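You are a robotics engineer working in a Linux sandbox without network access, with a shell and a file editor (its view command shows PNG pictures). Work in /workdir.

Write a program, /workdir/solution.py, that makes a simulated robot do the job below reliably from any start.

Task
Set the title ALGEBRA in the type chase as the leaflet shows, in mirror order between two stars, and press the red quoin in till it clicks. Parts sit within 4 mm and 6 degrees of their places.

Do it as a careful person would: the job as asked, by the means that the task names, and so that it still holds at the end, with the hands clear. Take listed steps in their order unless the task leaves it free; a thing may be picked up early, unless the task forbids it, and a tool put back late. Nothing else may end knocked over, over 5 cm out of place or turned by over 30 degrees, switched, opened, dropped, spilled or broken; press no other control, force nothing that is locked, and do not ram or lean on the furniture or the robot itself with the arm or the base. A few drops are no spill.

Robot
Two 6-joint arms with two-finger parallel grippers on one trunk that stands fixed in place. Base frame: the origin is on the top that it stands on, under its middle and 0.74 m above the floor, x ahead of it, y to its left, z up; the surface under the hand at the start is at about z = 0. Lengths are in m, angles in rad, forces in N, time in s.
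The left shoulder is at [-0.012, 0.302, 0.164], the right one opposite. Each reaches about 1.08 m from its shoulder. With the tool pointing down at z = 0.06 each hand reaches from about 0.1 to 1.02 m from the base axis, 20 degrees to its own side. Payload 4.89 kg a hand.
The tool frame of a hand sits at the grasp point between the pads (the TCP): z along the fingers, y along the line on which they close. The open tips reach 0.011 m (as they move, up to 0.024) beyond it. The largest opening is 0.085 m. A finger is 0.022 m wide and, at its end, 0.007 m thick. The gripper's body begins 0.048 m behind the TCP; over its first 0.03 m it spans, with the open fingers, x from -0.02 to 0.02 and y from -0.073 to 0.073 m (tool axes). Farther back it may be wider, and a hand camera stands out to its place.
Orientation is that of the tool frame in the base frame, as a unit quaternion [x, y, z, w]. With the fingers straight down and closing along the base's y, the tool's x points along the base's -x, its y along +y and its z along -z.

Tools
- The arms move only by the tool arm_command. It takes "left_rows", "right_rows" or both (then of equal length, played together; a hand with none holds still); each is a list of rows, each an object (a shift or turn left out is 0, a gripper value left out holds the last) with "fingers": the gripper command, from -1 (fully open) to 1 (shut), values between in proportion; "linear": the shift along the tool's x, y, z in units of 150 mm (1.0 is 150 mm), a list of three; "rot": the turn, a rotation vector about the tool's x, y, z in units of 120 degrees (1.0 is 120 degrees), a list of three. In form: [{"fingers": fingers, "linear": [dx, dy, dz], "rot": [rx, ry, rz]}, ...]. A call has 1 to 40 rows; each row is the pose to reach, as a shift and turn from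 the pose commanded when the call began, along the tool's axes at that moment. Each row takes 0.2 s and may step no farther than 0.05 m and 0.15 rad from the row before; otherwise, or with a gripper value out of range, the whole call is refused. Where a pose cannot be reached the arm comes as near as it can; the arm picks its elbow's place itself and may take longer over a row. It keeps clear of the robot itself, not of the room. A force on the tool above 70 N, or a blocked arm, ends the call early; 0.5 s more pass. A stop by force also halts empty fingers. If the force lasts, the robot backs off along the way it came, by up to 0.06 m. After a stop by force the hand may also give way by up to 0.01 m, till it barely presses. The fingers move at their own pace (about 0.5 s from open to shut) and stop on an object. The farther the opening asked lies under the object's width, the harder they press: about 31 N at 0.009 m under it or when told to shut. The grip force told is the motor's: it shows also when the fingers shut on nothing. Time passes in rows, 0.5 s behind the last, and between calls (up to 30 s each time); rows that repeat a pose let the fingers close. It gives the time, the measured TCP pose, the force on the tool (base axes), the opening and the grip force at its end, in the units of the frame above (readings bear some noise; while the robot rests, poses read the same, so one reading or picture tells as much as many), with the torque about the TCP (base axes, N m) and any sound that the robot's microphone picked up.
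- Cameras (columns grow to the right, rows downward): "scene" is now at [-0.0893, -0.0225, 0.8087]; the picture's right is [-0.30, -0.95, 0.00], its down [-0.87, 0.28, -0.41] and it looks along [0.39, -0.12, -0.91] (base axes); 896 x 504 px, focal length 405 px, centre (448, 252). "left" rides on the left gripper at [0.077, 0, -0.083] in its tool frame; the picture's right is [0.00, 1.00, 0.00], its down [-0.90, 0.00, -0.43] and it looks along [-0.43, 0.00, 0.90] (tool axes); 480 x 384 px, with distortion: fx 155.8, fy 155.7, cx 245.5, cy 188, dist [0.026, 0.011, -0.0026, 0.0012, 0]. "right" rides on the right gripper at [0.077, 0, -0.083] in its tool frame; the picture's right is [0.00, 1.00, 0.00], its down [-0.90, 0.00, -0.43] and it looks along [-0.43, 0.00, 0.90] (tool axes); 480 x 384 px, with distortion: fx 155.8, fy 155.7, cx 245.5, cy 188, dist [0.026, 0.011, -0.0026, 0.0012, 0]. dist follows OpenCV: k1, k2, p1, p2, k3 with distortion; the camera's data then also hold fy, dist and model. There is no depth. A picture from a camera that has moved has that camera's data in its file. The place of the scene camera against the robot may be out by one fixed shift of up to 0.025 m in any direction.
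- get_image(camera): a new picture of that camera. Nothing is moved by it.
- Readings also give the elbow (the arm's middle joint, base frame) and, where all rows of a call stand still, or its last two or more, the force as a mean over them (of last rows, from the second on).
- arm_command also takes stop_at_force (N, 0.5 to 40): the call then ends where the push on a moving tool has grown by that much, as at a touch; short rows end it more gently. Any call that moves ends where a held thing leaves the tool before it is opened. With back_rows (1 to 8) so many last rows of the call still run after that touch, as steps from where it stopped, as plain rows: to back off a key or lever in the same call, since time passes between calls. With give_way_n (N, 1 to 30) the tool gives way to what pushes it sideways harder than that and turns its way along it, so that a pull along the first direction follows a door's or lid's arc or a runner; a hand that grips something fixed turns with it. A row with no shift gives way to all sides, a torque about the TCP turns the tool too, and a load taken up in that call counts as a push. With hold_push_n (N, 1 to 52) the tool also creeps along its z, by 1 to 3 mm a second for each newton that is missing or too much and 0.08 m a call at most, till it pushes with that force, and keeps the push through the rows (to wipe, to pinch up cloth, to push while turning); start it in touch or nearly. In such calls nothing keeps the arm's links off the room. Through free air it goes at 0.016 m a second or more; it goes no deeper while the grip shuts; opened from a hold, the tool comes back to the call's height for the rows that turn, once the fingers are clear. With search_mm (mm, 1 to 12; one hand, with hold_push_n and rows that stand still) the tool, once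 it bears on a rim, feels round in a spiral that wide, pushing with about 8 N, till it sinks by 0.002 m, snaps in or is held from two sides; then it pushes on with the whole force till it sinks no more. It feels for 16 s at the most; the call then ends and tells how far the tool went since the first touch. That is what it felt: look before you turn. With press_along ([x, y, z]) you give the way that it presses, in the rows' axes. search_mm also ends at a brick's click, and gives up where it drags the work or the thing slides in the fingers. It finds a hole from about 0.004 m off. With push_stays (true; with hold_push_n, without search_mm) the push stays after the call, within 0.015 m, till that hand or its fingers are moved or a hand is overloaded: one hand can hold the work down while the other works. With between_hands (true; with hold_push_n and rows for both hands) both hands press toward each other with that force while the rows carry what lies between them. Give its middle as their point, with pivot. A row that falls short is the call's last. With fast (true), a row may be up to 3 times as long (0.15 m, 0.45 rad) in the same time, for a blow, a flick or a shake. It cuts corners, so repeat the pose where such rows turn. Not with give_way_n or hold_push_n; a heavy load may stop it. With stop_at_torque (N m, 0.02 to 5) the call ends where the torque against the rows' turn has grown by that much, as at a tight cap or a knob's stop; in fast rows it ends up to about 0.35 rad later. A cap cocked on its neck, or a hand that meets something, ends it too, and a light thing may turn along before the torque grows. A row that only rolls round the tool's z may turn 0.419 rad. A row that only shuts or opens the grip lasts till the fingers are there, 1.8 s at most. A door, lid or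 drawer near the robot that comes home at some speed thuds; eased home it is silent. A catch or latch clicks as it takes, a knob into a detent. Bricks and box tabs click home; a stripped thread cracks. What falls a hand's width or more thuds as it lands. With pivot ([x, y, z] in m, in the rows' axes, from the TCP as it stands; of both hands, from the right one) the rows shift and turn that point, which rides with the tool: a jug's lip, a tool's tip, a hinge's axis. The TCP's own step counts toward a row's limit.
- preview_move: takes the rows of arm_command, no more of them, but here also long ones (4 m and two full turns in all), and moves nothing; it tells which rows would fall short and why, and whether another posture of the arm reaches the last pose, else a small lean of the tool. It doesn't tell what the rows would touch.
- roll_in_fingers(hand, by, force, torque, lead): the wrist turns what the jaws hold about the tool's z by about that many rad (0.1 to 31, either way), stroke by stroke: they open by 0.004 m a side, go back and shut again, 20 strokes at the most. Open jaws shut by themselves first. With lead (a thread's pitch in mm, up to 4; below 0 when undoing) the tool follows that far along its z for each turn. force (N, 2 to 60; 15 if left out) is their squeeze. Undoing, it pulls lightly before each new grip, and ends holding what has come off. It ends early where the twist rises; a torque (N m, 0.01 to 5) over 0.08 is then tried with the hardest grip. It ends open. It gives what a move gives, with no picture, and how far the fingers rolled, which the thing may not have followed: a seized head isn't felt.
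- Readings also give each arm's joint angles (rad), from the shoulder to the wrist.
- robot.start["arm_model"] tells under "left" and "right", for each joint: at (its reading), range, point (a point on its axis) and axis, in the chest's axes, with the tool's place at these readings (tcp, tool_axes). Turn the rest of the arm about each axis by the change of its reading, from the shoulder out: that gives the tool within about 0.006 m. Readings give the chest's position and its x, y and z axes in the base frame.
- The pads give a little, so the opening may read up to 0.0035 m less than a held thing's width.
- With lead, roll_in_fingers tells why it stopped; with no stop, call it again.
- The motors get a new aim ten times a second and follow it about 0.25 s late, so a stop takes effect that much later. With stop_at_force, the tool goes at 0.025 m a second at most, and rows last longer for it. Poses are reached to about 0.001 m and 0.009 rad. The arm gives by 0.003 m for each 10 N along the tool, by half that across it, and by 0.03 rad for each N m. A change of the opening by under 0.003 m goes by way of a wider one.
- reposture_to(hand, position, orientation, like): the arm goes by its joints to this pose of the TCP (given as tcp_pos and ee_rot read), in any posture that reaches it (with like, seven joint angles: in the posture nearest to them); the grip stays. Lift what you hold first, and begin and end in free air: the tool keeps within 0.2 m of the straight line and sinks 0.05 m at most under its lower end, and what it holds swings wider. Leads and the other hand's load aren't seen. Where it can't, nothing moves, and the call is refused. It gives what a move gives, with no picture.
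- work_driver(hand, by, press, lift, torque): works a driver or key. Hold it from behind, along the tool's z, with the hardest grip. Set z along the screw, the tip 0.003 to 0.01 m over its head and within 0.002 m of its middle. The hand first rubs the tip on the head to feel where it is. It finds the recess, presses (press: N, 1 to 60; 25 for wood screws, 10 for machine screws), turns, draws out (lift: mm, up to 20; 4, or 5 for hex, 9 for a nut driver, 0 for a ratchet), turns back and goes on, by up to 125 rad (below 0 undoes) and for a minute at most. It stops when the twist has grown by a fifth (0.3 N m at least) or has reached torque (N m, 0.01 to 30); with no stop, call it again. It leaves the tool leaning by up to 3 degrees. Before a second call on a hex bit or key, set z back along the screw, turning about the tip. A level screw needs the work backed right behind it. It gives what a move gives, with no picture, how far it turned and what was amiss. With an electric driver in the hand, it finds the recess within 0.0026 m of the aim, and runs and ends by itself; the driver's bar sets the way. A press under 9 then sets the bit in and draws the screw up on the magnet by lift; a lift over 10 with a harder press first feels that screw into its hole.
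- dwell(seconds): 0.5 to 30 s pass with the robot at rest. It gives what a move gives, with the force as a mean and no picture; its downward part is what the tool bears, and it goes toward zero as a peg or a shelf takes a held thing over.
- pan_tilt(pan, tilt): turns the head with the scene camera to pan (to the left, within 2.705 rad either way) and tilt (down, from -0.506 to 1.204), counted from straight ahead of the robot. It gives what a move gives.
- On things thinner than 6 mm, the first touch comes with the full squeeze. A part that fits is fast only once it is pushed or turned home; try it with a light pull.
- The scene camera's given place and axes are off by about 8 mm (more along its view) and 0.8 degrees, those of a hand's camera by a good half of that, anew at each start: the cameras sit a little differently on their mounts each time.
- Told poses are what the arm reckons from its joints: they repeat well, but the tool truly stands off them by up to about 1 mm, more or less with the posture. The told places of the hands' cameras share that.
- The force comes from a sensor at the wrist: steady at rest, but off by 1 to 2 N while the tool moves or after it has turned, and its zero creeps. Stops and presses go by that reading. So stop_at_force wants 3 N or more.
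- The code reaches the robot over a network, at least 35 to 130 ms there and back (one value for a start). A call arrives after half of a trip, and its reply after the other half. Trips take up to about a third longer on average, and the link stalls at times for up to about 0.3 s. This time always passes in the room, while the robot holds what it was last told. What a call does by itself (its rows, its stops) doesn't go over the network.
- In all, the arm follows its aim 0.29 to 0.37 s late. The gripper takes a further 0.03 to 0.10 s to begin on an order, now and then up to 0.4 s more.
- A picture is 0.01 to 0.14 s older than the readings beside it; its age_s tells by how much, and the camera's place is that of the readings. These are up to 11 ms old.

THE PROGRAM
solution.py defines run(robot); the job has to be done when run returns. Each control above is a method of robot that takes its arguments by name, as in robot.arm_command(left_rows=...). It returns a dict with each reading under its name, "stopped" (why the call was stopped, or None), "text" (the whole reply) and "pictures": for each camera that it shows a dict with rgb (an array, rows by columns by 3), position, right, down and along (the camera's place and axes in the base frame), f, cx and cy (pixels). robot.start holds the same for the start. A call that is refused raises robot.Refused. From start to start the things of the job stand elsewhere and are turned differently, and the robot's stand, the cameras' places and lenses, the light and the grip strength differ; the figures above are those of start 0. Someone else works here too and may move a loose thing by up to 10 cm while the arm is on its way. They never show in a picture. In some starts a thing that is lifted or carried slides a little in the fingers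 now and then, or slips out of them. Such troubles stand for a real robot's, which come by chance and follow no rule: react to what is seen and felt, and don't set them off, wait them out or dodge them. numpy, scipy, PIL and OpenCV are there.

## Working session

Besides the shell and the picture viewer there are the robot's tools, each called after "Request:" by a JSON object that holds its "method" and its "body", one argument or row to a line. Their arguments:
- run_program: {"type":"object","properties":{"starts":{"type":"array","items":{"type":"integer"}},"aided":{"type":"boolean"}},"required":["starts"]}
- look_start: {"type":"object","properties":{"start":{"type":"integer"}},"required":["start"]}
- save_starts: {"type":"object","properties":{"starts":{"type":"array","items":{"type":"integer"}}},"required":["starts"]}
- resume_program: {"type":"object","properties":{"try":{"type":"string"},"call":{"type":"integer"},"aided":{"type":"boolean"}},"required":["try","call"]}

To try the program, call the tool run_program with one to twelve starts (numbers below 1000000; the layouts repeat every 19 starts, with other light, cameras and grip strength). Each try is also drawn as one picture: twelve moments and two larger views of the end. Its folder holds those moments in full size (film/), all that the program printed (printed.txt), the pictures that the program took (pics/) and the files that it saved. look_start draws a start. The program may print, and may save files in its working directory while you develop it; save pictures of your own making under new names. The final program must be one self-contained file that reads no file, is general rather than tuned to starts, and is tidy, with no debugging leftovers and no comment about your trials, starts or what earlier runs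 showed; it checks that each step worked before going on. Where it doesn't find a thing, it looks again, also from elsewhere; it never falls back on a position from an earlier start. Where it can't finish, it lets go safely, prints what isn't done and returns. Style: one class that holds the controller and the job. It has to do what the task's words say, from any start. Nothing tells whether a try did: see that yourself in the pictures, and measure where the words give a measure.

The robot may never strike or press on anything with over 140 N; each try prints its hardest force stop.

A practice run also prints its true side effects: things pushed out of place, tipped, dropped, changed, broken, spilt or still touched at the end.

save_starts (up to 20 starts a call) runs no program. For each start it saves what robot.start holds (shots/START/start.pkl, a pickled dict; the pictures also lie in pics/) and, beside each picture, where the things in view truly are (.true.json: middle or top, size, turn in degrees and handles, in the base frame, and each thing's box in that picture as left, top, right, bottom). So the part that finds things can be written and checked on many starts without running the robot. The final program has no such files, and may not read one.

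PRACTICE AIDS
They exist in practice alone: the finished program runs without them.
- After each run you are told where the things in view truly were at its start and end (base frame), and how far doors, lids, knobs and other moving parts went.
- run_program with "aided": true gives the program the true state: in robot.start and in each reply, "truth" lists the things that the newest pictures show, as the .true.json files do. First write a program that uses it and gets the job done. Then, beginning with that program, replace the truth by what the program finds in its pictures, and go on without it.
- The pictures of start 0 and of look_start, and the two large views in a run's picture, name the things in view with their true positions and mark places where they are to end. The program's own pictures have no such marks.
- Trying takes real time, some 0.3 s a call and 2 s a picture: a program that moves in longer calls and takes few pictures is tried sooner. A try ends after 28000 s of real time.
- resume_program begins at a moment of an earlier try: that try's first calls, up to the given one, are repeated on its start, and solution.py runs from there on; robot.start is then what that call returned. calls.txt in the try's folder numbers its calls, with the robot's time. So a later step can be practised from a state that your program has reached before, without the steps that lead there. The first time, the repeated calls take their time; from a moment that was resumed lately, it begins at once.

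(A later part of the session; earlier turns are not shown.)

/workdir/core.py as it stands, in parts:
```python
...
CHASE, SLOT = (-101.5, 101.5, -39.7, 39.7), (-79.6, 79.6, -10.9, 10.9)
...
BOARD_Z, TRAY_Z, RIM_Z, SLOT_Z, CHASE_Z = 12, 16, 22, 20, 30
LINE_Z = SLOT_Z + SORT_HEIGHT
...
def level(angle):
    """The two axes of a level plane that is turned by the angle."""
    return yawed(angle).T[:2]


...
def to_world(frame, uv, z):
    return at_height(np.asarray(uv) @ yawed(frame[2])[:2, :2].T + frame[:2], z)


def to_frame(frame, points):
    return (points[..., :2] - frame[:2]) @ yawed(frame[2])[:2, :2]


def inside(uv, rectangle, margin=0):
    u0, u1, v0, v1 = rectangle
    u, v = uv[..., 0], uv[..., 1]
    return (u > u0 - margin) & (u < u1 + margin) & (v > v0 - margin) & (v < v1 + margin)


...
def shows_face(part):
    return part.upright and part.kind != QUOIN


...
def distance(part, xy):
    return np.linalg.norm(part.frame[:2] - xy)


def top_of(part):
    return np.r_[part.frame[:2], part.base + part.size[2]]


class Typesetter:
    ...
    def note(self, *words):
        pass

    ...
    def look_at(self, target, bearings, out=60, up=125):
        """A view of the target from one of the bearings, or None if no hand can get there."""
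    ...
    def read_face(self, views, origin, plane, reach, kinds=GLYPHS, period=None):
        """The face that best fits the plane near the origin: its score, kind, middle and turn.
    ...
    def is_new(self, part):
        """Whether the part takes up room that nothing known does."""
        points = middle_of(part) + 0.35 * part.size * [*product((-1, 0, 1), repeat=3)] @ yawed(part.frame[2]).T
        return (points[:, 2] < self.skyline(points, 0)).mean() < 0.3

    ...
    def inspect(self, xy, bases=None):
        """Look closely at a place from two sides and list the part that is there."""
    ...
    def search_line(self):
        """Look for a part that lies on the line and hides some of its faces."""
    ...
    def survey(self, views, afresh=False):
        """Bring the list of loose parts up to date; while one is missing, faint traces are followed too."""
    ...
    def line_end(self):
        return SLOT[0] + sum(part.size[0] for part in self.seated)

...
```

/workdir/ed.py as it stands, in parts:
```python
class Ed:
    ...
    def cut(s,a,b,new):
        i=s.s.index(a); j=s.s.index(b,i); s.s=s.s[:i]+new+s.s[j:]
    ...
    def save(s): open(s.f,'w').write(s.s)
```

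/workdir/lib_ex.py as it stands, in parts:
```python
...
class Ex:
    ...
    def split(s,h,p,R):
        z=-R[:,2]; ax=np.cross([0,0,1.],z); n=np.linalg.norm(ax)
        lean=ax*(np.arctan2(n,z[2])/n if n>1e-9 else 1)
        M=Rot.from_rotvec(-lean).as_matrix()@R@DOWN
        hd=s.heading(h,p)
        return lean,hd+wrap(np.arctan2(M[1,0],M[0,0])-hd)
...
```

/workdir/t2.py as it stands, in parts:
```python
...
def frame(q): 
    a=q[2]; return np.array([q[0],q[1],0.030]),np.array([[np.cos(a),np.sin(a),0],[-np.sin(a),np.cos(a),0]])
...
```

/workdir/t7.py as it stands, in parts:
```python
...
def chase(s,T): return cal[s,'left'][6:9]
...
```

```bash
cd /workdir && sed -n 480,950p core.py
```

```text
        if self.load:
            corners = self.load.middle + CORNERS * self.load.part.size / 2 @ self.load.axes.T
            points, radii = np.vstack([points, pose[0] + corners @ pose[1].T]), np.r_[radii, np.zeros(8)]
        floor = np.maximum(self.surface(points, radii + 5), CLEAR_Z)
        return pose[0] + max(0, (floor + radii - points[:, 2]).max()) * UP, pose[1]

    def cleared(self, pose, margin):
        """The lifted pose, moved out from the arm's base as far as is needed."""
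        pose = self.lifted(pose)
        for _ in range(25):
            if not self.is_cramped(self.hand, pose, margin):
                break
            pose = pose[0] + 8 * heading(self.arm_plane(self.hand, self.posture(self.hand, pose))[0]), pose[1]
        return self.lifted(pose)

    # ---- Moving

    def between(self, start, end, step, turn):
        """Poses after start up to end; the hand turns the way round that the wrist can follow."""
        a, b = (self.posture(self.hand, pose) for pose in (start, end))
        count = 1 + int(np.linalg.norm((b - a)[3:]))
        while True:
            poses = [self.pose_of(self.hand, posture) for posture in np.linspace(a, b, count + 1)]
            excess = max(max(np.linalg.norm(p[0] - q[0]) / step, np.linalg.norm(p[1] - q[1]) / 1.41 / turn)
                         for p, q in zip(poses, poses[1:]))
            if excess <= 1:
                return poses[1:]
            count = int(count * excess) + 1

    def way_to(self, goal):
        """Up, across without folding the arm too far, and down to the goal."""
        start = self.pose()
        first, last = self.cleared(start, 8), self.cleared(goal, 8)
        way = [first] * 2 if np.linalg.norm(first[0] - start[0]) > 5 else []
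        way += [self.cleared(pose, 25) for pose in self.between(first, last, 85, 0.36)[:-1]] + [last]
        return way + [last, goal] * bool(np.linalg.norm(last[0] - goal[0]) > 0)

    @staticmethod
    def rows(start, poses):
        """Rows that lead from start through as many of the poses as one call can take."""
        rows = []
        for position, axes in poses[:40]:
            turn = Rotation.from_matrix(start[1].T @ axes).as_rotvec()
            if np.linalg.norm(turn) > 2.75:
                break
            rows.append({"linear": list((position - start[0]) @ start[1] / 150),
                         "rot": list(turn / np.radians(120))})
        return rows

    def command(self, rows, **options):
        """Play the rows. False if the hand was stopped or fell short."""
        self.state = self.robot.arm_command(**{self.hand + "_rows": rows}, **options)
        text = self.state["text"]
        if "snap" in text and self.unset() == QUOIN:
            self.seated.append(self.as_seated(QUOIN))
        if self.load and (self.gap() < self.load.width / 2 or "left the tool" in text):
            self.note("LOST", self.load.part.kind, self.pose()[0], self.gap())
            self.last_held, self.load, self.dropped = self.load_middle()[:2], None, True
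        if not options and (self.state["stopped"] or "out of reach" in text):  #dev
            self.note("STOPPED", (self.state["stopped"] or text[max(0,text.find('out of reach')-40):])[:150])
        return not self.state["stopped"] and "out of reach" not in text

    def follow(self, way, gap=None, step=48, **options):
        """Move through the poses. False if the hand was stopped or fell short."""
        poses = [self.pose()]
        for goal in way:
            poses += self.between(poses[-1], goal, step, 0.13)
        poses += poses[-1:] * 2
        while len(poses) > 1:
            rows = self.rows(poses[0], poses[1:])
            if gap is not None:
                rows[0]["fingers"] = 1 - 2 * gap / 85
            if not self.command(rows, **options):
                return False
            poses = poses[len(rows):]
        return True

    def set_fingers(self, gap):
        self.command([{"fingers": 1 - 2 * gap / 85}])

    def rise(self, by):
        position, axes = self.pose()
        return self.follow([(position + by * UP, axes)], step=20)

    def withdraw(self):
        """Lift the hand a little and draw it back along its fingers."""
        position, axes = self.pose()
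        raised = (position + 8 * UP, axes)
        self.follow([raised, backed(raised, 36)], step=18)

    def lower(self, pose, force):
        """Move gently towards the pose till something is touched. True if nothing was."""
        return self.follow([pose], step=5, stop_at_force=force)

    def travel(self, goal):
        return self.follow(self.way_to(goal), gap=None if self.load else OPEN)

    def can_reach(self, first, *then):
        rows = self.rows(self.pose(), self.way_to(first) + list(then))
        text = self.robot.preview_move(**{self.hand + "_rows": rows})["text"]
        if "short" in text:  #dev
            self.note("preview", self.hand, self.posture(self.hand, first), text[:130])
        return "short" not in text

    def park(self):
        goal = (np.array([450, 450 * SIDE[self.hand], 350]), DOWN)
        return self.travel(goal) or (self.rise(60) and self.travel(goal))

    def use(self, hand):
        if hand != self.hand:
            self.park()
            self.hand = hand

    def hands_for(self, y):
        """Both hands, the better one for work this far to the left first."""
        return sorted(SIDE, key=lambda hand: -SIDE[hand] * y - 100 * (hand == self.hand))

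    # ---- Seeing

    def look(self, camera=None):
        camera = camera or self.hand
        picture = self.robot.get_image(camera=camera)["pictures"][camera]
        rgb = picture["rgb"].astype(np.float32)
        white = self.white.get(camera, np.percentile(rgb, 90, axis=(0, 1)))
        view = SimpleNamespace(
            rgb=rgb * np.float32(200 / white), white=white, position=1000 * np.array(picture["position"]),
            axes=np.array([picture["right"], picture["down"], picture["along"]]),
            focal=np.array([picture["f"], picture.get("fy", picture["f"])]),
            centre=np.array([picture["cx"], picture["cy"]]), distortion=picture.get("dist", [0] * 5),
            tool=self.pose(camera) if camera in SIDE else None,
            gap=0 if self.load else self.gap(), reach=TIP + 24 * bool(self.load))
        return remounted(view, self.mount.get(camera, np.zeros(6)))

    def look_at(self, target, bearings, out=60, up=125):
        """A view of the target from one of the bearings, or None if no hand can get there."""
        leans = [np.zeros(3)] + [lean * heading(k * np.pi / 4) for lean in (0.35, 0.7) for k in range(8)]
        tools = [(rotation(lean) @ yawed(k * np.pi / 8) @ DOWN, np.linalg.norm(lean))
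                 for lean in leans for k in range(16)]
        options = []
        for bearing, (tool, lean) in product(bearings, tools):
            offset = out * heading(bearing) + up * UP
            x, y, z = -offset @ tool
            if -0.25 * z < -x < 0.45 * z and abs(y) < 0.9 * z:
                options += [((target + scale * offset - tool @ CAMERA, tool), 200 * lean + 900 * scale)
                            for scale in (1, 1.25, 1.55)]
        for hand in self.hands_for(target[1]):
            position, axes = self.pose(hand)
            options.sort(key=lambda o: o[1] + np.linalg.norm(o[0][0] - position) / 2
                         + 30 * np.linalg.norm(o[0][1] - axes))
            poses = (pose for pose, _ in options if self.hand_is_high(pose) and self.suits_arm(hand, pose))
            for pose in islice(poses, 10):
                self.use(hand)
                if self.can_reach(pose) and self.travel(pose):
                    return self.look()
        return None

    def hand_is_high(self, pose):
        """Whether the open hand is clear of the leaflet and of any part, known or not."""
        tips = pose[0][2] + TIP * pose[1][2, 2] - abs(pose[1][2, :2]) @ (FINGER_WIDTH / 2, OPEN / 2 + 7)
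        return tips > CLEAR_Z and self.headroom(pose, OPEN) > 10

    def read_face(self, views, origin, plane, reach, kinds=GLYPHS, period=None):
        """The face that best fits the plane near the origin: its score, kind, middle and turn.

        With a period, only turns near its multiples are tried.
        """
        shades = [shade(view) for view in views]
        counts, side = (np.ones(2) * reach / FACE_STEP).astype(int), 2 * FACE_HALF + 1
        patch = grid(*[np.arange(-count - FACE_HALF, count + FACE_HALF + 1) * FACE_STEP for count in counts])
        shifts = patch[FACE_HALF:-FACE_HALF, FACE_HALF:-FACE_HALF].reshape(-1, 2)
        windows = []
        for view, image in zip(views, shades):
            values = sample(image, project(view, origin + patch @ plane)).astype(np.float32)
            windows.append(sliding_window_view(values - values.mean(), (side, side)).reshape(-1, side * side))
        turns = np.flatnonzero(abs(wrap(FACE_TURNS, period or 0.1)) < 0.22)
        guesses = []
        for kind in kinds:
            face, area = self.faces[kind], self.faces[kind].masks.sum(0)
            scores = sum(w @ face.turned / np.sqrt(abs(w * w @ face.masks - (w @ face.masks) ** 2 / area)
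                                                   + 0.003 * area) for w in windows)
            for turn in turns[np.argsort(-scores.max(0)[turns])[:4]]:
                at = scores[:, turn].argmax()
                guesses.append((scores[at, turn], kind, (*shifts[at], FACE_TURNS[turn])))

        def fit(kind, guess):
            face, play = self.faces[kind], np.array([1.5, 1.5, 0.2])

            def errors(frame):
                points = origin + to_world(frame, face.xy, 0)[:, :2] @ plane
                return np.concatenate([
                    without_shading(sample(image, project(view, points)), face.basis, 0.07) - face.fine
                    for view, image in zip(views, shades)])

            result = least_squares(errors, guess, bounds=(guess - play, guess + play), x_scale=play,
                                   ftol=1e-3, max_nfev=12)
            score = 1 + result.fun @ np.tile(face.fine, len(views)) / len(views)
            return SimpleNamespace(score=score, kind=kind, frame=result.x, turn=result.x[2],
                                   middle=origin + result.x[:2] @ plane)

        fits = [fit(kind, guess) for _, kind, guess in sorted(guesses, reverse=True)[:12]]
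        best = max(fits, key=lambda found: found.score)
        if best.kind == STAR and period is None:
            fits += [fit(STAR, best.frame + [0, 0, eighth * np.pi / 4]) for eighth in (1, 2, 3)]
        return max(fits, key=lambda found: found.score)

    def match_chase(self, view, around, reach, turns, step):
        return match_plan(lambda xy: sample(view.rgb[..., 0], project(view, at_height(xy, CHASE_Z))),
                          [(CHASE, -1), (LABEL, 0)], (124, 62), around, reach, turns, step)

    def find_chase(self):
        """Find the chase roughly with the head camera; for now the board is taken to lie round it."""
        self.park()
        for pan in (0, 0.3, -0.3):
            self.state = self.robot.pan_tilt(pan=pan, tilt=1.15)
            score, frame = self.match_chase(self.look("scene"), (300, 0), 240,
                                            np.radians(np.arange(-180, 1, 3)), 2)
            self.note("find chase", score, frame)
            if score > 0.5:
                self.chase, self.board = frame, np.r_[to_world(frame, (0, 20), 0)[:2], frame[2]]
                return True
        return False

    def fit_chase(self, views, edges, free_mount):
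        """Fit the chase's frame, and the camera's mount too if asked, to its edges in the views."""
        start = np.r_[self.chase, np.zeros(9)]
        scale = np.r_[1, 1, 0.005, 1, 1, 1, 1, 1, 1, 0.005, 0.005, 0.005]
        weight = np.r_[0.02, 0.02, 0.2, 1, 1, 1, np.full(6, 0.01 if free_mount else 100)]
        x = start
        for reach in (4, 2.5, 1.5):
            edges = edges or [chase_edges(remounted(view, x[6:]), x[:3], reach) for view in views]

            def errors(x):
                misses = [edge_errors(remounted(view, x[6:]), found, x[:3], x[3:6])
                          for view, found in zip(views, edges)]
                return np.concatenate(misses + [(x - start) / scale * weight])

            result = least_squares(errors, x, x_scale=scale, loss="cauchy", f_scale=reach / 6)
            x, edges = result.x, None
        return x, int((abs(result.fun[:-12]) < 0.4).sum()), len(result.fun) - 12

    def calibrate(self):
        """Find how the working hand's camera sits on its mount, from views all round the chase."""
        side, views = SIDE[self.hand], []
        self.mount[self.hand] = np.zeros(6)
        for u, v, z, yaw, tilt in ((0, 40, 170, 0, 0), (0, 65, 90, 0, 0), (60 * side, 60, 95, -0.7 * side, 0.35),
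                                   (35, 0, 90, -np.pi / 2, 0), (-35, 0, 90, -np.pi / 2, 0),
                                   (0, 30, 95, 0, -0.45), (-35, 0, 90, np.pi / 2, 0), (35, 0, 90, np.pi / 2, 0)):
            pose = (to_world(self.chase, (u, v), z),
                    yawed(self.chase[2] + np.pi / 2 + yaw) @ pitched(tilt) @ DOWN)
            if self.suits_arm(self.hand, pose) and self.travel(self.lifted(pose)):
                views.append(self.look())
        if len(views) < 5:
            return False
        turns = self.chase[2] + np.radians(np.arange(-4, 5))
        frames = [self.match_chase(view, self.chase, 40, turns, 1)[1] for view in views]
        self.chase = np.median(frames, 0)
        x, good, count = self.fit_chase(views, [chase_edges(*pair, 4) for pair in zip(views, frames)], True)
        self.note("calibrate", self.hand, x[:3], x[6:9], good, count)
        if good < max(200, 0.7 * count):
            return False
        self.chase, self.mount[self.hand] = x[:3], x[6:]
        self.white[self.hand] = np.median([view.white for view in views], 0)
        return True

    def track_chase(self, view):
        """Correct the chase's frame from one close view. False if it is no longer there."""
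        x, good, count = self.fit_chase([view], None, False)
        self.note("track", self.hand, (x[:3] - self.chase) * [1, 1, 57.3], x[3:6], good, count)
        if good < max(6, 0.5 * count):
            return False
        self.move_chase(x[:3])
        return True

    def move_chase(self, frame):
        for part in self.seated:
            part.frame = np.r_[to_world(frame, to_frame(self.chase, part.frame), 0)[:2], frame[2]]
        self.chase = frame

    def overview(self):
        """Views of the whole work area from above."""
        shift, views = (0, 25, -25)[self.setbacks % 3], []
        for hand in self.hands_for(0):
            self.use(hand)
            for u, v in ((50, 165), (150, 0), (250, 60), (340, 175)):
                position = to_world(self.board, (-SIDE[hand] * (u + shift), v - shift), 200)
                for tilt in (0, 0.3, 0.55):
                    pose = self.lifted((position, pitched(tilt) @ DOWN))
                    if self.suits_arm(hand, pose) and self.can_reach(pose) and self.travel(pose):
                        views.append(self.look())
                        break
        return views

    def behind_leaflet(self, view, points):
        """Which points the leaflet hides from the view."""
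        if self.leaflet is None:
            return np.zeros(points.shape[:-1], bool)
        frame, outline = self.leaflet
        eye, uv = to_frame(frame, view.position), to_frame(frame, points)
        over, under = view.position[2] - LEAFLET_SLOPE * eye[1], LEAFLET_SLOPE * uv[..., 1]
        crossing = eye[0] + (uv[..., 0] - eye[0]) * over / np.maximum(over + under, 1)
        return (uv[..., 1] > outline[2]) & (abs(crossing) < outline[1] + 10)

    def fused(self, views, points, measure):
        """The median over the views of what measure makes of their pictures of these points."""
        layers = []
        for view in views:
            rgb = sample_colours(view.rgb, project(view, points))
            good = binary_erosion(visible(view, points), iterations=4)
            good &= (np.linalg.norm(points - view.position, axis=-1) < 420) & ~self.behind_leaflet(view, points)
            layers.append(np.ma.array(measure(rgb), mask=~good))
        return np.ma.median(np.ma.array(layers), 0).filled(0).astype(np.float32)

    def mosaic(self, views, z, measure):
        """A picture from above of the plane at this height, as a function of x and y."""
        xy = grid(np.arange(-100, 700, 2.0), np.arange(-600, 600, 2.0))
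        image = self.fused(views, at_height(xy, z), measure)
        image[image == 0] = np.median(image)
        return lambda points: sample(image, (points - xy[0, 0])[..., ::-1] / 2)

    def find_board(self, views):
        picture = self.mosaic(views, BOARD_Z, paleness)
        score, frame = match_plan(picture, [(BOARD, 1)] + [(tray, 0) for tray in TRAYS], (360, 162),
                                  self.board, 120, self.board[2] + np.radians(np.arange(-6, 6.1, 0.25)), 1.5)
        self.note("board", score, frame)
        if score > 0.5:
            self.board = frame
        return score > 0.5

    def find_leaflet(self, views):
        """Find the leaflet's foot; till then the hands keep out of the whole zone where it may stand."""
        score, frame = match_plan(self.mosaic(views, 0, paleness), [((-210, 210, 0, 16), 1)], (250, 15),
                                  to_world(self.board, (0, 185), 0), 100,
                                  self.board[2] + np.radians(np.arange(-6, 6.1, 0.5)), 2)
        self.note("leaflet", score, to_frame(self.board, frame))
        if score > 0.6 and inside(to_frame(self.board, frame), LEAFLET_ZONE):
            self.leaflet = (frame, LEAFLET)

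    def refind_chase(self, views):
        """Follow the chase if it has been moved."""
        picture = self.mosaic(views, CHASE_Z, lambda rgb: rgb[..., 0])
        score, frame = match_plan(picture, [(CHASE, -1), (LABEL, 0)], (124, 62), self.chase, 120,
                                  self.chase[2] + np.radians(np.arange(-45, 46)), 1.5)
        self.note("refind", score, (frame - self.chase) * [1, 1, 57.3])
        if score > 0.5 and np.linalg.norm((frame - self.chase) * [1, 1, 100]) > 3:
            self.move_chase(frame)

    def traces(self, views):
        """Places, and how clearly something small, yellow, red or patterned stands out at each."""
        disc = cv2.getStructuringElement(cv2.MORPH_ELLIPSE, (21, 21))

        def bumps(image):
            return cv2.morphologyEx(blur(image, 0.7), cv2.MORPH_TOPHAT, disc)

        def salience(rgb):
            r, g, b = np.moveaxis(np.log(rgb + 40), -1, 0)
            yellow = bumps(rgb[..., 1] - rgb[..., 2]) / (blur(rgb[..., 1], 5) + 60) + bumps(g - b) / 2
            return blur(yellow + bumps(r - g) + 0.3 * bumps(-b) + 2 * abs(g - blur(g, 1.5)), 2)

        uv = grid(np.arange(-520, 520, 2.0), np.arange(-270, 290, 2.0))
        points = to_world(self.board, uv, 20)
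        clarity = self.fused(views, points, salience)
        clarity -= np.maximum(*[cv2.morphologyEx(clarity, cv2.MORPH_OPEN, np.ones(line))
                                for line in ((1, 29), (29, 1))]) * 0.8
        clarity = blur(clarity, 1.5) * inside(uv, WORK_AREA)
        for marks in (LABEL, RED_MARK, (SLOT[0], self.line_end(), *SLOT[2:])):
            masked = inside(to_frame(self.chase, points), marks, 9)
            clarity[masked] = np.minimum(clarity[masked], 0.22 + clarity[masked] / 20)
        for base in self.base.values():
            clarity *= np.linalg.norm(points[..., :2] - base, axis=-1) > 100
        return points[..., :2], clarity

    def supports(self, xy):
        """The heights on which something near xy may rest."""
        points = xy + grid((-8, 0, 8), (-8, 0, 8))
        heights = set(self.surface(points).ravel()) & {0, BOARD_Z, TRAY_Z, SLOT_Z, CHASE_Z}
        if SLOT_Z in heights:
            heights.add(CHASE_Z)
        return list(heights) or [0]

    def is_new(self, part):
        """Whether the part takes up room that nothing known does."""
        points = middle_of(part) + 0.35 * part.size * [*product((-1, 0, 1), repeat=3)] @ yawed(part.frame[2]).T
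        return (points[:, 2] < self.skyline(points, 0)).mean() < 0.3

    def identify(self, views, xy, bases):
        """The new part that the views show near xy on one of the heights, or None."""
        faces = [(self.read_face(views, np.r_[xy, z + SORT_HEIGHT], level(0), 13), z) for z in bases]
        face, z = max(faces, key=lambda pair: pair[0].score)
        self.note("face", xy, face.kind, face.score, face.middle, np.degrees(face.turn))
        sort = make_part(face.kind, np.r_[face.middle[:2], face.turn], (WIDTH[face.kind], BODY, SORT_HEIGHT), z)
        if face.score > 0.76 and self.is_new(sort):
            return sort
        fits = [fit_box(views, xy, shapes, z, reach)
                for shapes, reach in ((QUOIN_SHAPES, 14), (FALLEN_SHAPES, 10)) for z in bases]
        self.note("boxes", *[f"{s.mean():.2f} {p.size.astype(int)}@{p.base:.0f}" for s, p in fits])
        # The chase's label, its red mark and the line look somewhat like parts, so more is asked there.
        fits = [(scores.mean() - 0.14 * (part.base < LINE_Z and inside(to_frame(self.chase, part.frame), CHASE)), part)
                for scores, part in fits if self.is_new(part)]
        return max([(0.56 - 0.012 * min(self.setbacks, 8), None)] + fits, key=lambda fit: fit[0])[1]

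    def inspect(self, xy, bases=None):
        """Look closely at a place from two sides and list the part that is there."""
        bases = bases or self.supports(xy)
        target = np.r_[xy, max(bases) + 15]
        bearings, views = np.arange(8) * np.pi / 4 + 0.3 * self.setbacks, []
        for _ in range(2):
            view = self.look_at(target, bearings)
            if view:
                views.append(view)
                x, y, _ = view.position - target
                bearings = bearings[abs(wrap(bearings - np.arctan2(y, x))) > 1.3]
        part = self.identify(views, xy, bases) if views else None
        if part:
            part.views = views
            self.loose.append(part)
            if part.upright and part.kind in SPARES and not self.dropped:
                self.homes.setdefault(part.kind, deepcopy(part))
        return part

    def forget(self, part):
        self.loose = [other for other in self.loose if other is not part]

    def search_line(self):
        """Look for a part that lies on the line and hides some of its faces."""
        middle = to_world(self.chase, ((SLOT[0] + self.line_end()) / 2, 0), LINE_Z)
        view = self.look_at(middle, self.chase[2] + np.array([-0.5, 0.5]) * np.pi, 30)
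        hidden = [part.frame[:2] for part in self.seated if view and shows_face(part) and self.read_face(
            [view], top_of(part), level(part.frame[2]), 3, part.kind, 2 * np.pi).score < 0.6]
        self.note("line", hidden)
        if hidden:
            self.inspect(np.mean(hidden, 0), [LINE_Z, CHASE_Z])

    def survey(self, views, afresh=False):
        """Bring the list of loose parts up to date; while one is missing, faint traces are followed too."""
        places, clarity = self.traces(views)

        def nearness(xy, reach):
            return np.exp(-(np.linalg.norm(places - xy, axis=-1) / reach) ** 4)

        def complete():
            return not afresh and len(self.loose + self.seated) >= len(LINE + SPARES)

        self.loose = [part for part in self.loose
                      if not afresh and (clarity * nearness(part.frame[:2], 12)).max() > 0.2]
        if self.seated and not complete():
            self.search_line()
        for xy in self.blanks:
            clarity *= 1 - 0.4 * nearness(xy, 24)
        for part in self.loose:
            clarity *= 1 - nearness(part.frame[:2], 24)
        misses = 0
        while misses < 4 + 2 * min(self.setbacks, 8) and not (clarity.max() < 0.5 and complete()):
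            xy = places.reshape(-1, 2)[(clarity * (1 + 0.6 * nearness(self.last_held, 120))).argmax()]
            self.note("trace", xy, clarity.max())
            part = self.inspect(xy)
            clarity *= 1 - nearness(part.frame[:2] if part else xy, 24)
            if not part:
                self.blanks.append(xy)
                misses += 1

    def find_nick(self, star):
        """Turn the star's frame so that its nick is on the -y side, as on the letters."""
        for _ in range(2):
            for side in (-1, 1):
                view = self.look_at(top_of(star), [star.frame[2] + side * np.pi / 2], 85, 115)
                if view is None:
                    continue
                star.views.append(view)
                face = self.read_face([view], top_of(star), level(star.frame[2]), 5, STAR, np.pi)
                across, along = heading(star.frame[2] + side * np.pi / 2), heading(star.frame[2])
                wall = grid(np.arange(4, 14, 0.5), np.linspace(-4, 4, 9)) @ np.array([-UP, along])
```

```bash
cd /workdir && sed -n 950,1420p core.py; cat dev.py stress.py mk.sh ev.sh nt.sh ed.py
```

```text
                wall = grid(np.arange(4, 14, 0.5), np.linspace(-4, 4, 9)) @ np.array([-UP, along])
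                profile = sample(shade(view), project(view, face.middle + across * BODY / 2 + wall)).mean(1)
                dip = (np.minimum(profile[:-12], profile[12:]) - profile[6:-6]).max()
                self.note("nick", side, face.score, dip)
                if face.score > 0.55 and dip > 0.1:
                    star.frame[2] += np.pi * (side > 0)
                    star.faced = True
                    return True
            face = self.read_face(star.views, top_of(star), level(0), 5, STAR)
            if face.score < 0.6:
                break
            star.frame = np.r_[face.middle[:2], face.turn]
        return False

    def find_face(self, part):
        """Look at a lying sort's sides for its face. False if that may be on a side out of sight.

        The sort's x is turned to the face, or else to such a side.
        """
        hidden = []
        for quarter in (0, 2, 1, 3):
            bearing = part.frame[2] + quarter * np.pi / 2
            view = self.look_at(middle_of(part), [bearing], 105, 115)
            if view is None:
                hidden.append(quarter)
                continue
            part.views.append(view)
            plane = np.array([heading(bearing + np.pi / 2), UP])
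            face = self.read_face([view], middle_of(part) + heading(bearing) * SORT_HEIGHT / 2, plane, 5,
                                  period=np.pi / 2)
            self.note("side", np.degrees(bearing), face.kind, face.score, face.frame)
            if face.score > 0.68:
                sizes = [(SORT_HEIGHT, BODY, WIDTH[face.kind]), (SORT_HEIGHT, WIDTH[face.kind], BODY)]
                part.size = np.array(sizes[bool(abs(np.cos(face.turn)) > 0.7)])
                part.kind, part.faced, part.frame[2] = face.kind, True, bearing
                self.refit(part, part.views)
                return True
        if hidden:
            part.frame[2] += hidden[0] * np.pi / 2
            part.size[:2] = np.roll(part.size[:2], hidden[0])
        return not hidden

    def refit(self, part, views, reach=5):
        """Correct a part's frame from the views. False if the last of them does not show it there."""
        if shows_face(part):
            face = self.read_face(views[-1:], top_of(part), level(part.frame[2]), reach, part.kind, 2 * np.pi)
            found, frame = face.score > 0.52, np.r_[face.middle[:2], part.frame[2] + face.turn]
            scores = face.score  #dev
        else:
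            scores, box = fit_box(views[-4:], part.frame[:2], [(*part.size, part.head)], part.base, 4)
            found, frame = scores.mean() > 0.4 and scores[-1] > 0.25, box.frame
        change = np.r_[frame[:2] - part.frame[:2], wrap(frame[2] - part.frame[2], np.pi / 2)]
        self.note("refit", part.kind, scores, change * [1, 1, 57.3])
        if not found or np.linalg.norm(change[:2]) > 7 or abs(change[2]) > 0.4:
            return False
        part.frame += change
        return True

    # ---- Handling

    def grasp(self, part, turn, lean, shift, spare, depth=GRIP_DEPTH):
        """The tool's pose, the opening and the part's width for a grip near its top; turn is in quarters."""
        angle = turn * np.pi / 2
        tool = yawed(part.frame[2] + angle) @ pitched(lean) @ DOWN
        tips = top_of(part) + shift * heading(part.frame[2] + angle % np.pi)
        tips[2] = max(tips[2] - depth, part.base + 2.5 + FINGER_WIDTH / 2 * abs(np.sin(lean)))
        width = part.size @ abs(heading(angle + np.pi / 2))
        return (tips - TIP * tool[:, 2], tool), width + 2 * spare, width

    def pose_fits(self, hand, pose, gap, but=None, margin=MARGIN):
        """Whether there is room to move in along the fingers to this pose, and out again."""
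        return all(self.headroom(each, gap, but, margin) > 0.6 * margin and self.suits_arm(hand, each)
                   for each in (pose, backed(pose, HOVER)))

    def grasp_fits(self, hand, part, grip, margin=MARGIN):
        pose, gap, _ = self.grasp(part, *grip)
        return self.pose_fits(hand, pose, gap, part, margin)

    def choose_grip(self, part, grips, margin=MARGIN):
        """The first of the grips that a hand can take, with that hand put to work."""
        for hand in self.hands_for(part.frame[1]):
            tried = set()
            for grip in grips:
                if len(tried) < 12 and grip[:2] not in tried and self.grasp_fits(hand, part, grip, margin):
                    tried.add(grip[:2])
                    self.use(hand)
                    pose = self.grasp(part, *grip)[0]
                    if self.can_reach(backed(pose, HOVER), pose):
                        return grip
        return None

    def pick(self, part, grip):
        """Look at the part once more, take it and lift it."""
        self.note("PICK", self.hand, part.kind, part.frame, tuple(round(float(g), 2) for g in grip))
        if not self.travel(backed(self.grasp(part, *grip)[0], HOVER)):
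            return False
        self.forget(part)
        self.last_held = part.frame[:2].copy()
        if not self.refit(part, part.views + [self.look()]) or not self.take(part, grip):
            self.blanks.append(part.frame[:2])
            return False
        self.withdraw()
        return self.load is not None

    def take(self, part, grip):
        """Close the hand on the part. If that fails, the hand is drawn back."""
        pose, gap, width = self.grasp(part, *grip)
        if self.headroom(pose, gap, margin=-1) < -1:
            self.note("no room")
            return False
        if self.follow([backed(pose, 20)], gap=gap):
            self.lower(pose, 8)
        if np.linalg.norm(self.pose()[0] - pose[0]) < 3:
            self.set_fingers(SHUT)
            position, axes = self.pose()
            self.note("gripped", self.gap(), width, position - pose[0])
            if self.gap() > WIDTH[STAR] - 3.5:
                middle = (middle_of(part) - position) @ axes * [1, 0, 1]
                self.load = SimpleNamespace(part=part, middle=middle, width=self.gap(),
                                            axes=pose[1].T @ yawed(part.frame[2]))
                return True
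            self.set_fingers(gap)
        self.note("no grip", self.pose()[0] - pose[0], self.state["stopped"])
        self.withdraw()
        return False

    def carrying(self, middle, axes):
        """The tool's pose that gives the load this middle and these axes."""
        tool = axes @ self.load.axes.T
        return middle - tool @ self.load.middle, tool

    def load_middle(self):
        position, axes = self.pose()
        return position + axes @ self.load.middle

    def release(self):
        if self.load:
            gap, self.load = self.load.width + 10, None
            self.set_fingers(gap)
        self.withdraw()

    def free_spots(self):
        """Level, roomy places on the board that both cameras can circle, nearest first."""
        points = to_world(self.board, grid(np.arange(-280, 281, 20), np.arange(-120, 111, 10)), 0).reshape(-1, 3)
        points[:, 2] = self.surface(points)
        good = (self.surface(points, 24) == points[:, 2]) & (points[:, 2] <= TRAY_Z)
        good &= self.skyline(points, 38) <= RIM_Z
        for base in self.base.values():
            good &= np.linalg.norm(points[:, :2] - base, axis=1) > 310
        return sorted(points[good], key=lambda point: np.linalg.norm(point - self.pose()[0]))

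    def can_stand_up(self, part, spot, yaw):
        """Whether the part could be stood up if it lay at the spot, with about this yaw."""
        placed = [make_part(None, (*spot[:2], yaw + off), part.size, spot[2]) for off in (-0.2, 0.2)]
        return all(any(self.grasp_fits(hand, each, grip) for hand in SIDE for grip in UPENDING_GRIPS[:3])
                   for each in placed)

    def resting_poses(self, upend=False):
        """Free spots with poses that set the load down there, on its former base or with its x up.

        What stays lying should be easy to stand up.
        """
        part = self.load.part
        turn, height = (pitched(-np.pi / 2), part.size[0]) if upend else (np.eye(3), part.size[2])
        spots = [spot for spot in self.free_spots() if distance(part, spot[:2]) > 25]
        for choosy, spot in product((not upend and not part.upright, False), spots[::3][:12]):
            poses = {yaw: self.carrying(spot + height / 2 * UP, yawed(yaw) @ turn)
                     for yaw in np.arange(16) * np.pi / 8}
            yaws = sorted(poses, key=lambda yaw: abs(self.posture(self.hand, poses[yaw])[5]))
            yaws = (yaw for yaw in yaws if self.pose_fits(self.hand, poses[yaw], self.load.width + 10)
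                    and (not choosy or self.can_stand_up(part, spot, yaw)))
            yield from ((spot, poses[yaw]) for yaw in islice(yaws, 3))

    def put_down(self, choices):
        """Set the load down at the first of the spots that can be reached, and look at it."""
        blocked = None
        for spot, (position, axes) in choices:
            above = (position + 14 * UP, axes)
            if spot is blocked or not self.can_reach(above, (position, axes)):
                continue
            self.note("put down", spot)
            if self.travel(self.lifted(above)) and self.load:
                self.lower((position - 10 * UP, axes), 4)
            if not self.load:
                break
            self.note("put at", self.pose()[0] - position)
            if np.linalg.norm(self.pose()[0] - position) < 11.5:
                self.release()
                return self.inspect(spot[:2]) is not None
            blocked = spot
        return False

    def all_grips(self, part):
        """Grips square to the part, across its corners or square to the board, the plainest first."""
        def awkwardness(grip):
            turn, lean, shift, spare, depth = grip
            return (10 * abs(lean) + abs(shift) - spare - 1.5 * depth + 12 * bool(turn % 1)
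                    + 2 * self.setbacks * self.random.random())

        turns = np.r_[np.arange(8) / 2, np.arange(4) + (self.board[2] - part.frame[2]) / (np.pi / 2) % 1]
        return sorted(product(turns, (0, 0.3, -0.3, 0.6, -0.6, 0.8, -0.8, 1.0), range(-9, 10, 3), (7, 4),
                              (GRIP_DEPTH, 6, 3.5)), key=awkwardness)

    def move_aside(self, part):
        """Bring a part, or else one that hems it in, to a place where it is easy to see and to grip."""
        group = [part] + [other for other in self.loose if other is not part and distance(other, part.frame[:2]) < 50]
        for each, count, margin in ([(each, 500, MARGIN) for each in group if each.kind not in self.homes]
                                    + [(each, None, MARGIN) for each in group] + [(part, None, 0)]):
            grip = self.choose_grip(each, self.all_grips(each)[:count], margin)
            if grip:
                return self.pick(each, grip) and self.put_down(self.resting_poses())
        self.forget(part)
        self.blanks.append(part.frame[:2])
        return False

    def stand_up(self, part):
        """Give a lying part a quarter turn towards standing: gripped leaning one way, set down the other."""
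        if not part.faced:
            if not self.find_face(part):
                return self.move_aside(part)
            if part.kind:
                return True
        grip = self.choose_grip(part, UPENDING_GRIPS)
        if grip is None:
            return self.move_aside(part)
        return self.pick(part, grip) and self.put_down(self.resting_poses(upend=True))

    # ---- Setting the line

    def in_slot(self, u, v, foot):
        """The tool's pose that holds the load over or in the slot, its foot at that height."""
        return self.carrying(to_world(self.chase, (u, v), foot + self.load.part.size[2] / 2),
                             yawed(self.chase[2]))

    def foot(self):
        return self.load_middle()[2] - self.load.part.size[2] / 2

    def sits_in_hand(self, view):
        """Whether the load still is about where it was gripped."""
        x, y, _ = self.pose()[1] @ self.load.axes[:, 0]
        part, middle = self.load.part, self.load_middle()[:2]
        part.frame, part.base = np.r_[middle, np.arctan2(y, x)], self.foot()
        return self.refit(part, [view], (6, 2)) and distance(part, middle) < 3.5

    def line_end(self):
        return SLOT[0] + sum(part.size[0] for part in self.seated)

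    def next_place(self, kind):
        """The u of the next part's middle when the line is packed to the left."""
        return (self.line_end() + SLOT[1]) / 2 if kind == QUOIN else self.line_end() + WIDTH[kind] / 2

    def as_seated(self, kind):
        """A part of this kind as it sits next in the line."""
        frame = np.r_[to_world(self.chase, (self.next_place(kind), 0), 0)[:2], self.chase[2]]
        return make_part(kind, frame, (WIDTH[kind], BODY, QUOIN_HEIGHT if kind == QUOIN else SORT_HEIGHT), SLOT_Z, 1)

    def enter_slot(self, u):
        """Lower the load into the slot, feeling for it where it lands on a rim or on its neighbour."""
        across, along = iter((0.6, -0.6, 1.2, -1.2, 1.8, -1.8)), iter((1.5, 3))
        v, shift, height = 0, 0, LINE_Z + 5
        while v is not None and shift is not None:
            self.follow([self.in_slot(u + shift, v, height)])
            if self.load:
                self.lower(self.in_slot(u + shift, v, SLOT_Z - 2), 4)
            if not self.load:
                break
            self.note("enter", shift, v, to_frame(self.chase, self.load_middle()) - (u, 0), self.foot(),
                      self.state[self.hand + "_ft_force"], self.state[self.hand + "_wrist_torque"])
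            if self.foot() < CHASE_Z - 1.5:
                return True
            if self.foot() < LINE_Z - 3:
                v = next(across, None)
            else:
                shift = next(along, None)
            height = self.foot() + 3
            self.rise(3)
            if not self.load:
                break
        return False

    def insert(self):
        """Set the load next in the line. True once a sort is seen to sit there or the quoin has clicked."""
        kind = self.load.part.kind
        u = self.next_place(kind)
        entry = u if kind == QUOIN else u + 2
        if not self.travel(self.in_slot(entry, 0, LINE_Z + 8)) or not self.load:
            return False
        view = self.look()
        if not self.sits_in_hand(view) or not self.track_chase(view):
            return False
        if self.enter_slot(entry):
            if kind == QUOIN:
                self.press_home()
            else:
                v = to_frame(self.chase, self.load_middle())[1]
                self.follow([self.in_slot(u - 0.3, v, self.foot() + 0.7)], step=1, stop_at_force=4)
                self.note("slid", self.load and to_frame(self.chase, self.load_middle()) - (u, 0), self.state[self.hand + "_ft_force"])
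        elif self.load:
            return False
        self.release()
        if not self.unset() or (kind != QUOIN and self.confirm(kind)):
            return True
        self.inspect(self.as_seated(kind).frame[:2])
        return False

    def press_home(self):
        for force in (15, 25, 40):
            if self.load and self.unset():
                position, axes = self.pose()
                self.lower((position - 14 * UP, axes), force)
                self.note("press", force, self.unset(), self.pose()[0])

    def confirm(self, kind):
        """Look whether a sort of this kind sits next in the line, and if so count it as set."""
        for again in range(3):
            bearing = self.chase[2] + again * np.pi - np.pi / 2
            view = self.look_at(top_of(self.as_seated(kind)), [bearing]) if again else self.look()
            if view and self.track_chase(view):
                meant, seen = self.as_seated(kind), self.as_seated(kind)
                fits = self.refit(seen, [view])
                self.note("sits", kind, fits and distance(seen, meant.frame[:2]) < 2.8, seen.frame - meant.frame)
                if fits and distance(seen, meant.frame[:2]) < 2.8:
                    self.seated.append(meant)
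                    return True
        return False

    def set_part(self, part):
        """Take an upright part to its place in the line."""
        if part.kind == STAR and not part.faced and not self.find_nick(part):
            return self.move_aside(part)
        # The fingers keep clear of the neighbour on the left; the camera looks along the chase.
        shift = 0 if part.kind == QUOIN else (FINGER_WIDTH - part.size[0]) / 2 + 1
        turns = (2, 0) if self.next_place(part.kind) < 0 else (0, 2)
        grip = self.choose_grip(part, [(turn, 0, shift, spare) for spare in (7, 4) for turn in turns])
        if grip is None:
            return self.move_aside(part)
        if part.kind == QUOIN:  # it fits either way round
            part.frame[2] += grip[0] * np.pi / 2
            grip = (0, *grip[1:])
        return self.pick(part, grip) and abs(self.gap() - BODY) < 1.2 and self.insert()

    def put_back(self, part):
        """Take an upright spare sort to where it stood at first."""
        home = self.homes[part.kind]
        grip = self.choose_grip(part, [(turn % 4, 0, 0, 7) for turn in np.arange(4) + self.setbacks])
        if grip is None:
            return self.move_aside(part)
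        return self.pick(part, grip) and self.put_down(
            [(middle_of(home), self.carrying(middle_of(home), yawed(home.frame[2])))])

    def strays(self):
        """The kinds of the spare sorts that are not known to stand as they did at first."""
        return [kind for kind, home in self.homes.items() if not any(
            part.kind == kind and part.upright and distance(part, home.frame[:2]) < 30
            and abs(wrap(part.frame[2] - home.frame[2])) < 0.35 for part in self.loose)]

    def advance(self, kind):
        """Take the next step towards having a part of this kind in its place. False if it went wrong."""
        in_the_way = [part for part in self.loose if inside(to_frame(self.chase, part.frame), SLOT, 24)]
        if in_the_way:
            return self.move_aside(in_the_way[0])
        parts = [part for part in self.loose if part.kind == kind or not part.upright]
        if not parts:
            return False
        part = min(parts, key=lambda part: (not part.upright, part.kind != kind, part.faced))
        if sum(distance(part, xy) < 8 for xy in self.blanks) % 2:
            return self.move_aside(part)  # the usual grip has failed here
        if not part.upright:
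            return self.stand_up(part)
        return self.put_back(part) if kind in SPARES else self.set_part(part)

    def recover(self):
        """Put down what is held and look at everything anew."""
        self.setbacks += 1
        self.note("SETBACK", self.setbacks)
        if self.load:
            self.put_down(self.resting_poses())
        if self.load:
            self.let_go()
        views = self.overview()
        if views:
            self.refind_chase(views)
            if self.leaflet is None:
                self.find_leaflet(views)
            self.survey(views, afresh=self.setbacks % 4 == 0)

    def let_go(self):
        """Lower the load onto whatever lies below, and open the hand."""
        position, axes = self.pose()
        self.lower((position - self.load_middle()[2] * UP, axes), 4)
        self.release()

    def work_off(self, remaining):
        """Work till remaining gives no more kinds, or the first of them has had its share of attempts."""
        count, steps = np.inf, 0
        while remaining():
            if len(remaining()) < count:
                count, steps, self.setbacks, self.blanks = len(remaining()), 0, 0, []
            steps += 1
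            if steps > 45 or self.setbacks >= 15:
                return
            if not self.advance(remaining()[0]):
                self.recover()

    def ready_camera(self, hand):
        for attempt in range(3):
            if (self.chase is not None and attempt == 0) or self.find_chase():
                self.use(hand)
                if self.calibrate():
                    return True
        return False

    def prepare(self):
        """Park both hands, calibrate their cameras, and find the chase, the board and the parts."""
        for hand in SIDE:
            self.hand = hand
            self.rise(max(0, 350 - self.pose()[0][2]))
            self.park()
        if not all(self.ready_camera(hand) for hand in SIDE):
            return False
        while self.setbacks < 3:
            views = self.overview()
            if views and self.find_board(views):
                self.find_leaflet(views)
                self.survey(views)
                return True
            self.setbacks += 1
        return False

    def tidy_up(self):
        """Look whether a falling part has hit a spare sort, and if so put that back."""
        if self.dropped:
            self.loose = [part for part in self.loose if part.kind not in self.homes]
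            for home in self.homes.values():
                self.inspect(home.frame[:2])
        self.work_off(self.strays)

    def unset(self):
        return LINE[len(self.seated):]

    def report(self):
        if self.unset():
            print("Not done: still to be set:", " ".join(self.unset()))
        else:
            print("The line is set and the quoin has clicked.")
        if self.strays():
            print("Not done: spare sorts that may be out of place:", " ".join(self.strays()))

    def set_line(self):
        if self.prepare():
            self.work_off(self.unset)
        if not self.unset():
            self.tidy_up()

    def stand_clear(self):
        if self.load:
            self.let_go()
        self.park()

    def run(self):
        for step in (self.set_line, self.stand_clear):
            try:
                step()
            except self.robot.Refused as refusal:
                print("A move was refused:", refusal)
        self.report()


def run(robot):
    Typesetter(robot).run()


# ---- dev hooks
import time, traceback, pickle
np.set_printoptions(suppress=True, precision=2, linewidth=220)
def strip(o): return {**o,'pictures':{c:{k:v for k,v in p.items() if k!='rgb'} for c,p in (o.get('pictures') or {}).items()}}
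class Counted:
    def __init__(s, r): s.r=r; s.n=0; s.pics=0; s.start=r.start; s.Refused=r.Refused; s.truth={}; s.log=[('start',{},strip(r.start))]
    def __getattr__(s, name):
        f=getattr(s.r,name)
        def g(**k):
            s.n+=1; s.pics+=name=='get_image'; out=f(**k); s.log.append((name,k,strip(out)))
            if name=='get_image': s.truth=out.get('truth') or []
            return out
        return g
def note(self,*w):
    f=lambda x: f"{x:.2f}" if isinstance(x,(float,np.floating)) else str(x).replace('\n',' ')[:520]
    LOG.write(f"[{self.robot.n} t{self.state['t']:.0f}] "+' '.join(map(f,w))+'\n'); LOG.flush()
Typesetter.note=note
def true_near(self,part):
    T=[t for t in self.robot.truth if t['name'].startswith(('brass','star','quoin'))]
    if not T: return ''
    t=min(T,key=lambda t:np.linalg.norm(np.array(t['centre'][:2])*1000-part.frame[:2]))
    k=t['name'][6].upper() if t['name'][0]=='b' else {'s':'*','q':'Q'}[t['name'][0]]
    d=np.array(t['centre'])*1000-middle_of(part)
    return f"true {k} off {d.round(1)} yaw {wrap(t['yaw']-np.degrees(part.frame[2]),180 if k in '*Q' else 360):.0f} tilt {t['tilt']}"
def _wrap():
    refit,identify=Typesetter.refit,Typesetter.identify
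    def r(self,part,*a):
        ok=refit(self,part,*a); x=true_near(self,part)
        if x: self.note('   ',x)
        return ok
    def i(self,*a):
        p=identify(self,*a)
        if p is not None and true_near(self,p): self.note('   ',p.kind,true_near(self,p))
        return p
    Typesetter.refit,Typesetter.identify=r,i
_wrap()
def run(robot):
    global LOG
    LOG=open('notes.txt','w'); c=Counted(robot); t=Typesetter(c); t0=time.process_time()
    try: t.run()
    except Exception: print(traceback.format_exc()[-900:])
    pickle.dump(c.log,open('rec.pkl','wb'))
    print('calls',c.n,'pics',c.pics,'t',round(t.state['t']),'cpu',round(time.process_time()-t0))


# ---- dev stress: deliberate drops
_travel=Typesetter.travel
_rng=np.random.default_rng()
_a=_rng.choice(np.arange(2,9),4,replace=False)
_plan={_a[0]:['row'],_a[1]:['spare'],_a[2]:['far'],_a[3]:['chase'],9:[_rng.choice(['far','row','chase'])]}
def travel(self,goal):
    todo=_plan.get(len(self.seated))
    if self.load and todo and inside(to_frame(self.chase,goal[0]),SLOT,10):
        f=todo.pop(0); p,a=self.pose()
        tilt=rotation(_rng.uniform(0.1,0.55)*heading(_rng.uniform(0,6.28)))
        if f=='row': q,a=np.r_[self.seated[len(self.seated)//2].frame[:2]+_rng.normal(size=2)*4,80],goal[1]; tilt=np.eye(3) if _rng.random()<.5 else tilt
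        elif f=='spare': q=np.r_[min(self.homes.values(),key=lambda h:distance(h,p[:2])).frame[:2],80]+6*heading(_rng.uniform(0,6.28))
        elif f=='far': q=to_world(self.board,(-SIDE[self.hand]*_rng.uniform(0,330),_rng.uniform(155,175)),80)
        else: q,a=to_world(self.chase,(_rng.uniform(-80,95),_rng.uniform(-30,25)),80),goal[1]
        for T in (tilt,np.eye(3)):
            pose=self.lifted((q-(T@a@self.load.middle)*[1,1,0],T@a))
            if self.suits_arm(self.hand,pose): break
        _travel(self,pose)
        if self.load:
            self.note('DROP',self.load.part.kind,f,self.load_middle(),to_frame(self.chase,self.load_middle())); self.last_held=self.load_middle()[:2]; self.load=None; self.dropped=True; self.set_fingers(OPEN)
        return False
    return _travel(self,goal)
Typesetter.travel=travel
cat core.py dev.py > solution.py
for d in "$@"; do echo == $d; grep -E "DROP|LOST|SETBACK|STOPPED|no room|no grip|sits|put down" runs/$d/notes.txt | sed 's/ t[0-9]*\]//; s/  */ /g' | awk '/SETBACK/{printf " S%s@%s",$3,substr($1,2); next} /sits/{printf " %s%s",$3,($4=="True"?"+":"-"); next} /put down/{printf " put"; next} /no grip/{printf " nogrip@%s",substr($1,2); next} /no room/{printf " noroom@%s",substr($1,2); next} /left the tool/{next} /STOPPED/{printf " STOP@%s",substr($1,2); next} {printf "\n%s |", substr($0,2,60)}' ; echo; done
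# usage: nt.sh run_dir [from-call] [to-call] [width]
awk -v a=${2:-0} -v b=${3:-99999} '{n=substr($1,2)+0} n>=a && n<=b' runs/$1/notes.txt | sed 's/^\[\([0-9]*\) t[0-9]*\]/\1/; s/  */ /g; s/hand would fall short: //; s/(1 is at the shoulder)//; s/\[ /[/g; s/ \]/]/g; s/ tilt 0$//' | awk '/^[0-9]+ (. |None )?true/{sub(/^[0-9]+ /,""); printf " | %s",$0; next} {printf "%s%s",(NR>1?"\n":""),$0} END{print ""}' | cut -c1-${4:-150}
class Ed:
    def __init__(s,f='core.py'): s.f=f; s.s=open(f).read()
    def cut(s,a,b,new):
        i=s.s.index(a); j=s.s.index(b,i); s.s=s.s[:i]+new+s.s[j:]
    def rep(s,a,b,n=1):
        assert s.s.count(a)>=1,a
        s.s=s.s.replace(a,b) if n==0 else s.s.replace(a,b,n)
    def save(s): open(s.f,'w').write(s.s)
```

```bash
cd /workdir && cp core.py core_v4.py && cat > e50.py <<'EOF'
from ed import Ed
e=Ed()
e.cut('    def search_line(self):','    def survey(self','''    def search_line(self):
        """Look for a part that lies on the line and hides some of its faces."""
        middle = to_world(self.chase, ((SLOT[0] + self.line_end()) / 2, 0), LINE_Z)
        view = self.look_at(middle, self.chase[2] + np.array([-0.5, 0.5]) * np.pi, 30)
        hidden = [part for part in self.seated if view and shows_face(part) and self.read_face(
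            [view], top_of(part), level(part.frame[2]), 3, part.kind, 2 * np.pi).score < 0.6]
        self.note("line", [part.kind for part in hidden])
        while hidden:
            xy = np.mean([part.frame[:2] for part in hidden if distance(part, hidden[0].frame[:2]) < 25], 0)
            self.inspect(xy, [LINE_Z, CHASE_Z])
            hidden = [part for part in hidden if distance(part, xy) > 30]

''')
e.cut("        # The chase's label, its red mark","    def inspect(self",'''        best, least = None, 0.56 - 0.012 * min(self.setbacks, 8)
        for scores, part in fits:
            # The chase's label, its red mark and the line look somewhat like parts, so more is asked there.
            on_chase = part.base < LINE_Z and inside(to_frame(self.chase, part.frame), CHASE, 5)
            score = scores.mean() - 0.14 * on_chase
            if score > least and self.is_new(part):
                best, least = part, score
        return best

''')
e.save()
EOF
python3 e50.py && cat > final.py <<'EOF'
"""core.py without its notes -> solution.py"""
import ast
src=open('core.py').read(); lines=src.split('\n'); kill=set()
tree=ast.parse(src)
for n in ast.walk(tree):
    if isinstance(n,ast.Expr) and isinstance(n.value,ast.Call) and getattr(n.value.func,'attr','')=='note':
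        kill|=set(range(n.lineno,n.end_lineno+1))
    if isinstance(n,ast.FunctionDef) and n.name=='note':
        kill|=set(range(n.lineno,n.end_lineno+2))
    if isinstance(n,ast.stmt) and lines[n.lineno-1].endswith('#dev'):
        kill|=set(range(n.lineno,n.end_lineno+1))
out='\n'.join(l for i,l in enumerate(lines,1) if i not in kill)
ast.parse(out); assert 'note(' not in out and '#dev' not in out
open('solution.py','w').write(out)
print(len(out.split('\n')),'lines; longest',max(map(len,out.split('\n'))))
EOF
python3 final.py && awk 'length>110{print FILENAME": "FNR": "length}' solution.py; python3 -m pyflakes solution.py 2>&1 | head; python3 - <<'EOF'
import ast,re
s=open('/workdir/solution.py').read()
t=ast.parse(s)
names=set()
for n in ast.walk(t):
    if isinstance(n,ast.FunctionDef): names.add(n.name)
    if isinstance(n,ast.Name) and isinstance(n.ctx,ast.Store): names.add(n.id)
    if isinstance(n,ast.Attribute) and isinstance(n.ctx,ast.Store): names.add(n.attr)
    if isinstance(n,ast.alias): names.add(n.asname or n.name)
print([n for n in names if len(re.findall(r'\b'+n+r'\b',s))<2])
print([n.name for n in ast.walk(t) if isinstance(n,ast.FunctionDef) and not ast.get_docstring(n) and n.end_lineno-n.lineno>6])
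EOF
```

```text
1392 lines; longest 118
solution.py: 251: 112
solution.py: 425: 112
solution.py: 715: 113
solution.py: 717: 113
solution.py: 777: 112
solution.py: 847: 111
solution.py: 854: 112
solution.py: 1073: 113
solution.py: 1133: 118
solution.py: 1182: 117
python3.13: No module named pyflakes
['__init__']
['__init__', 'look', 'fit']
```

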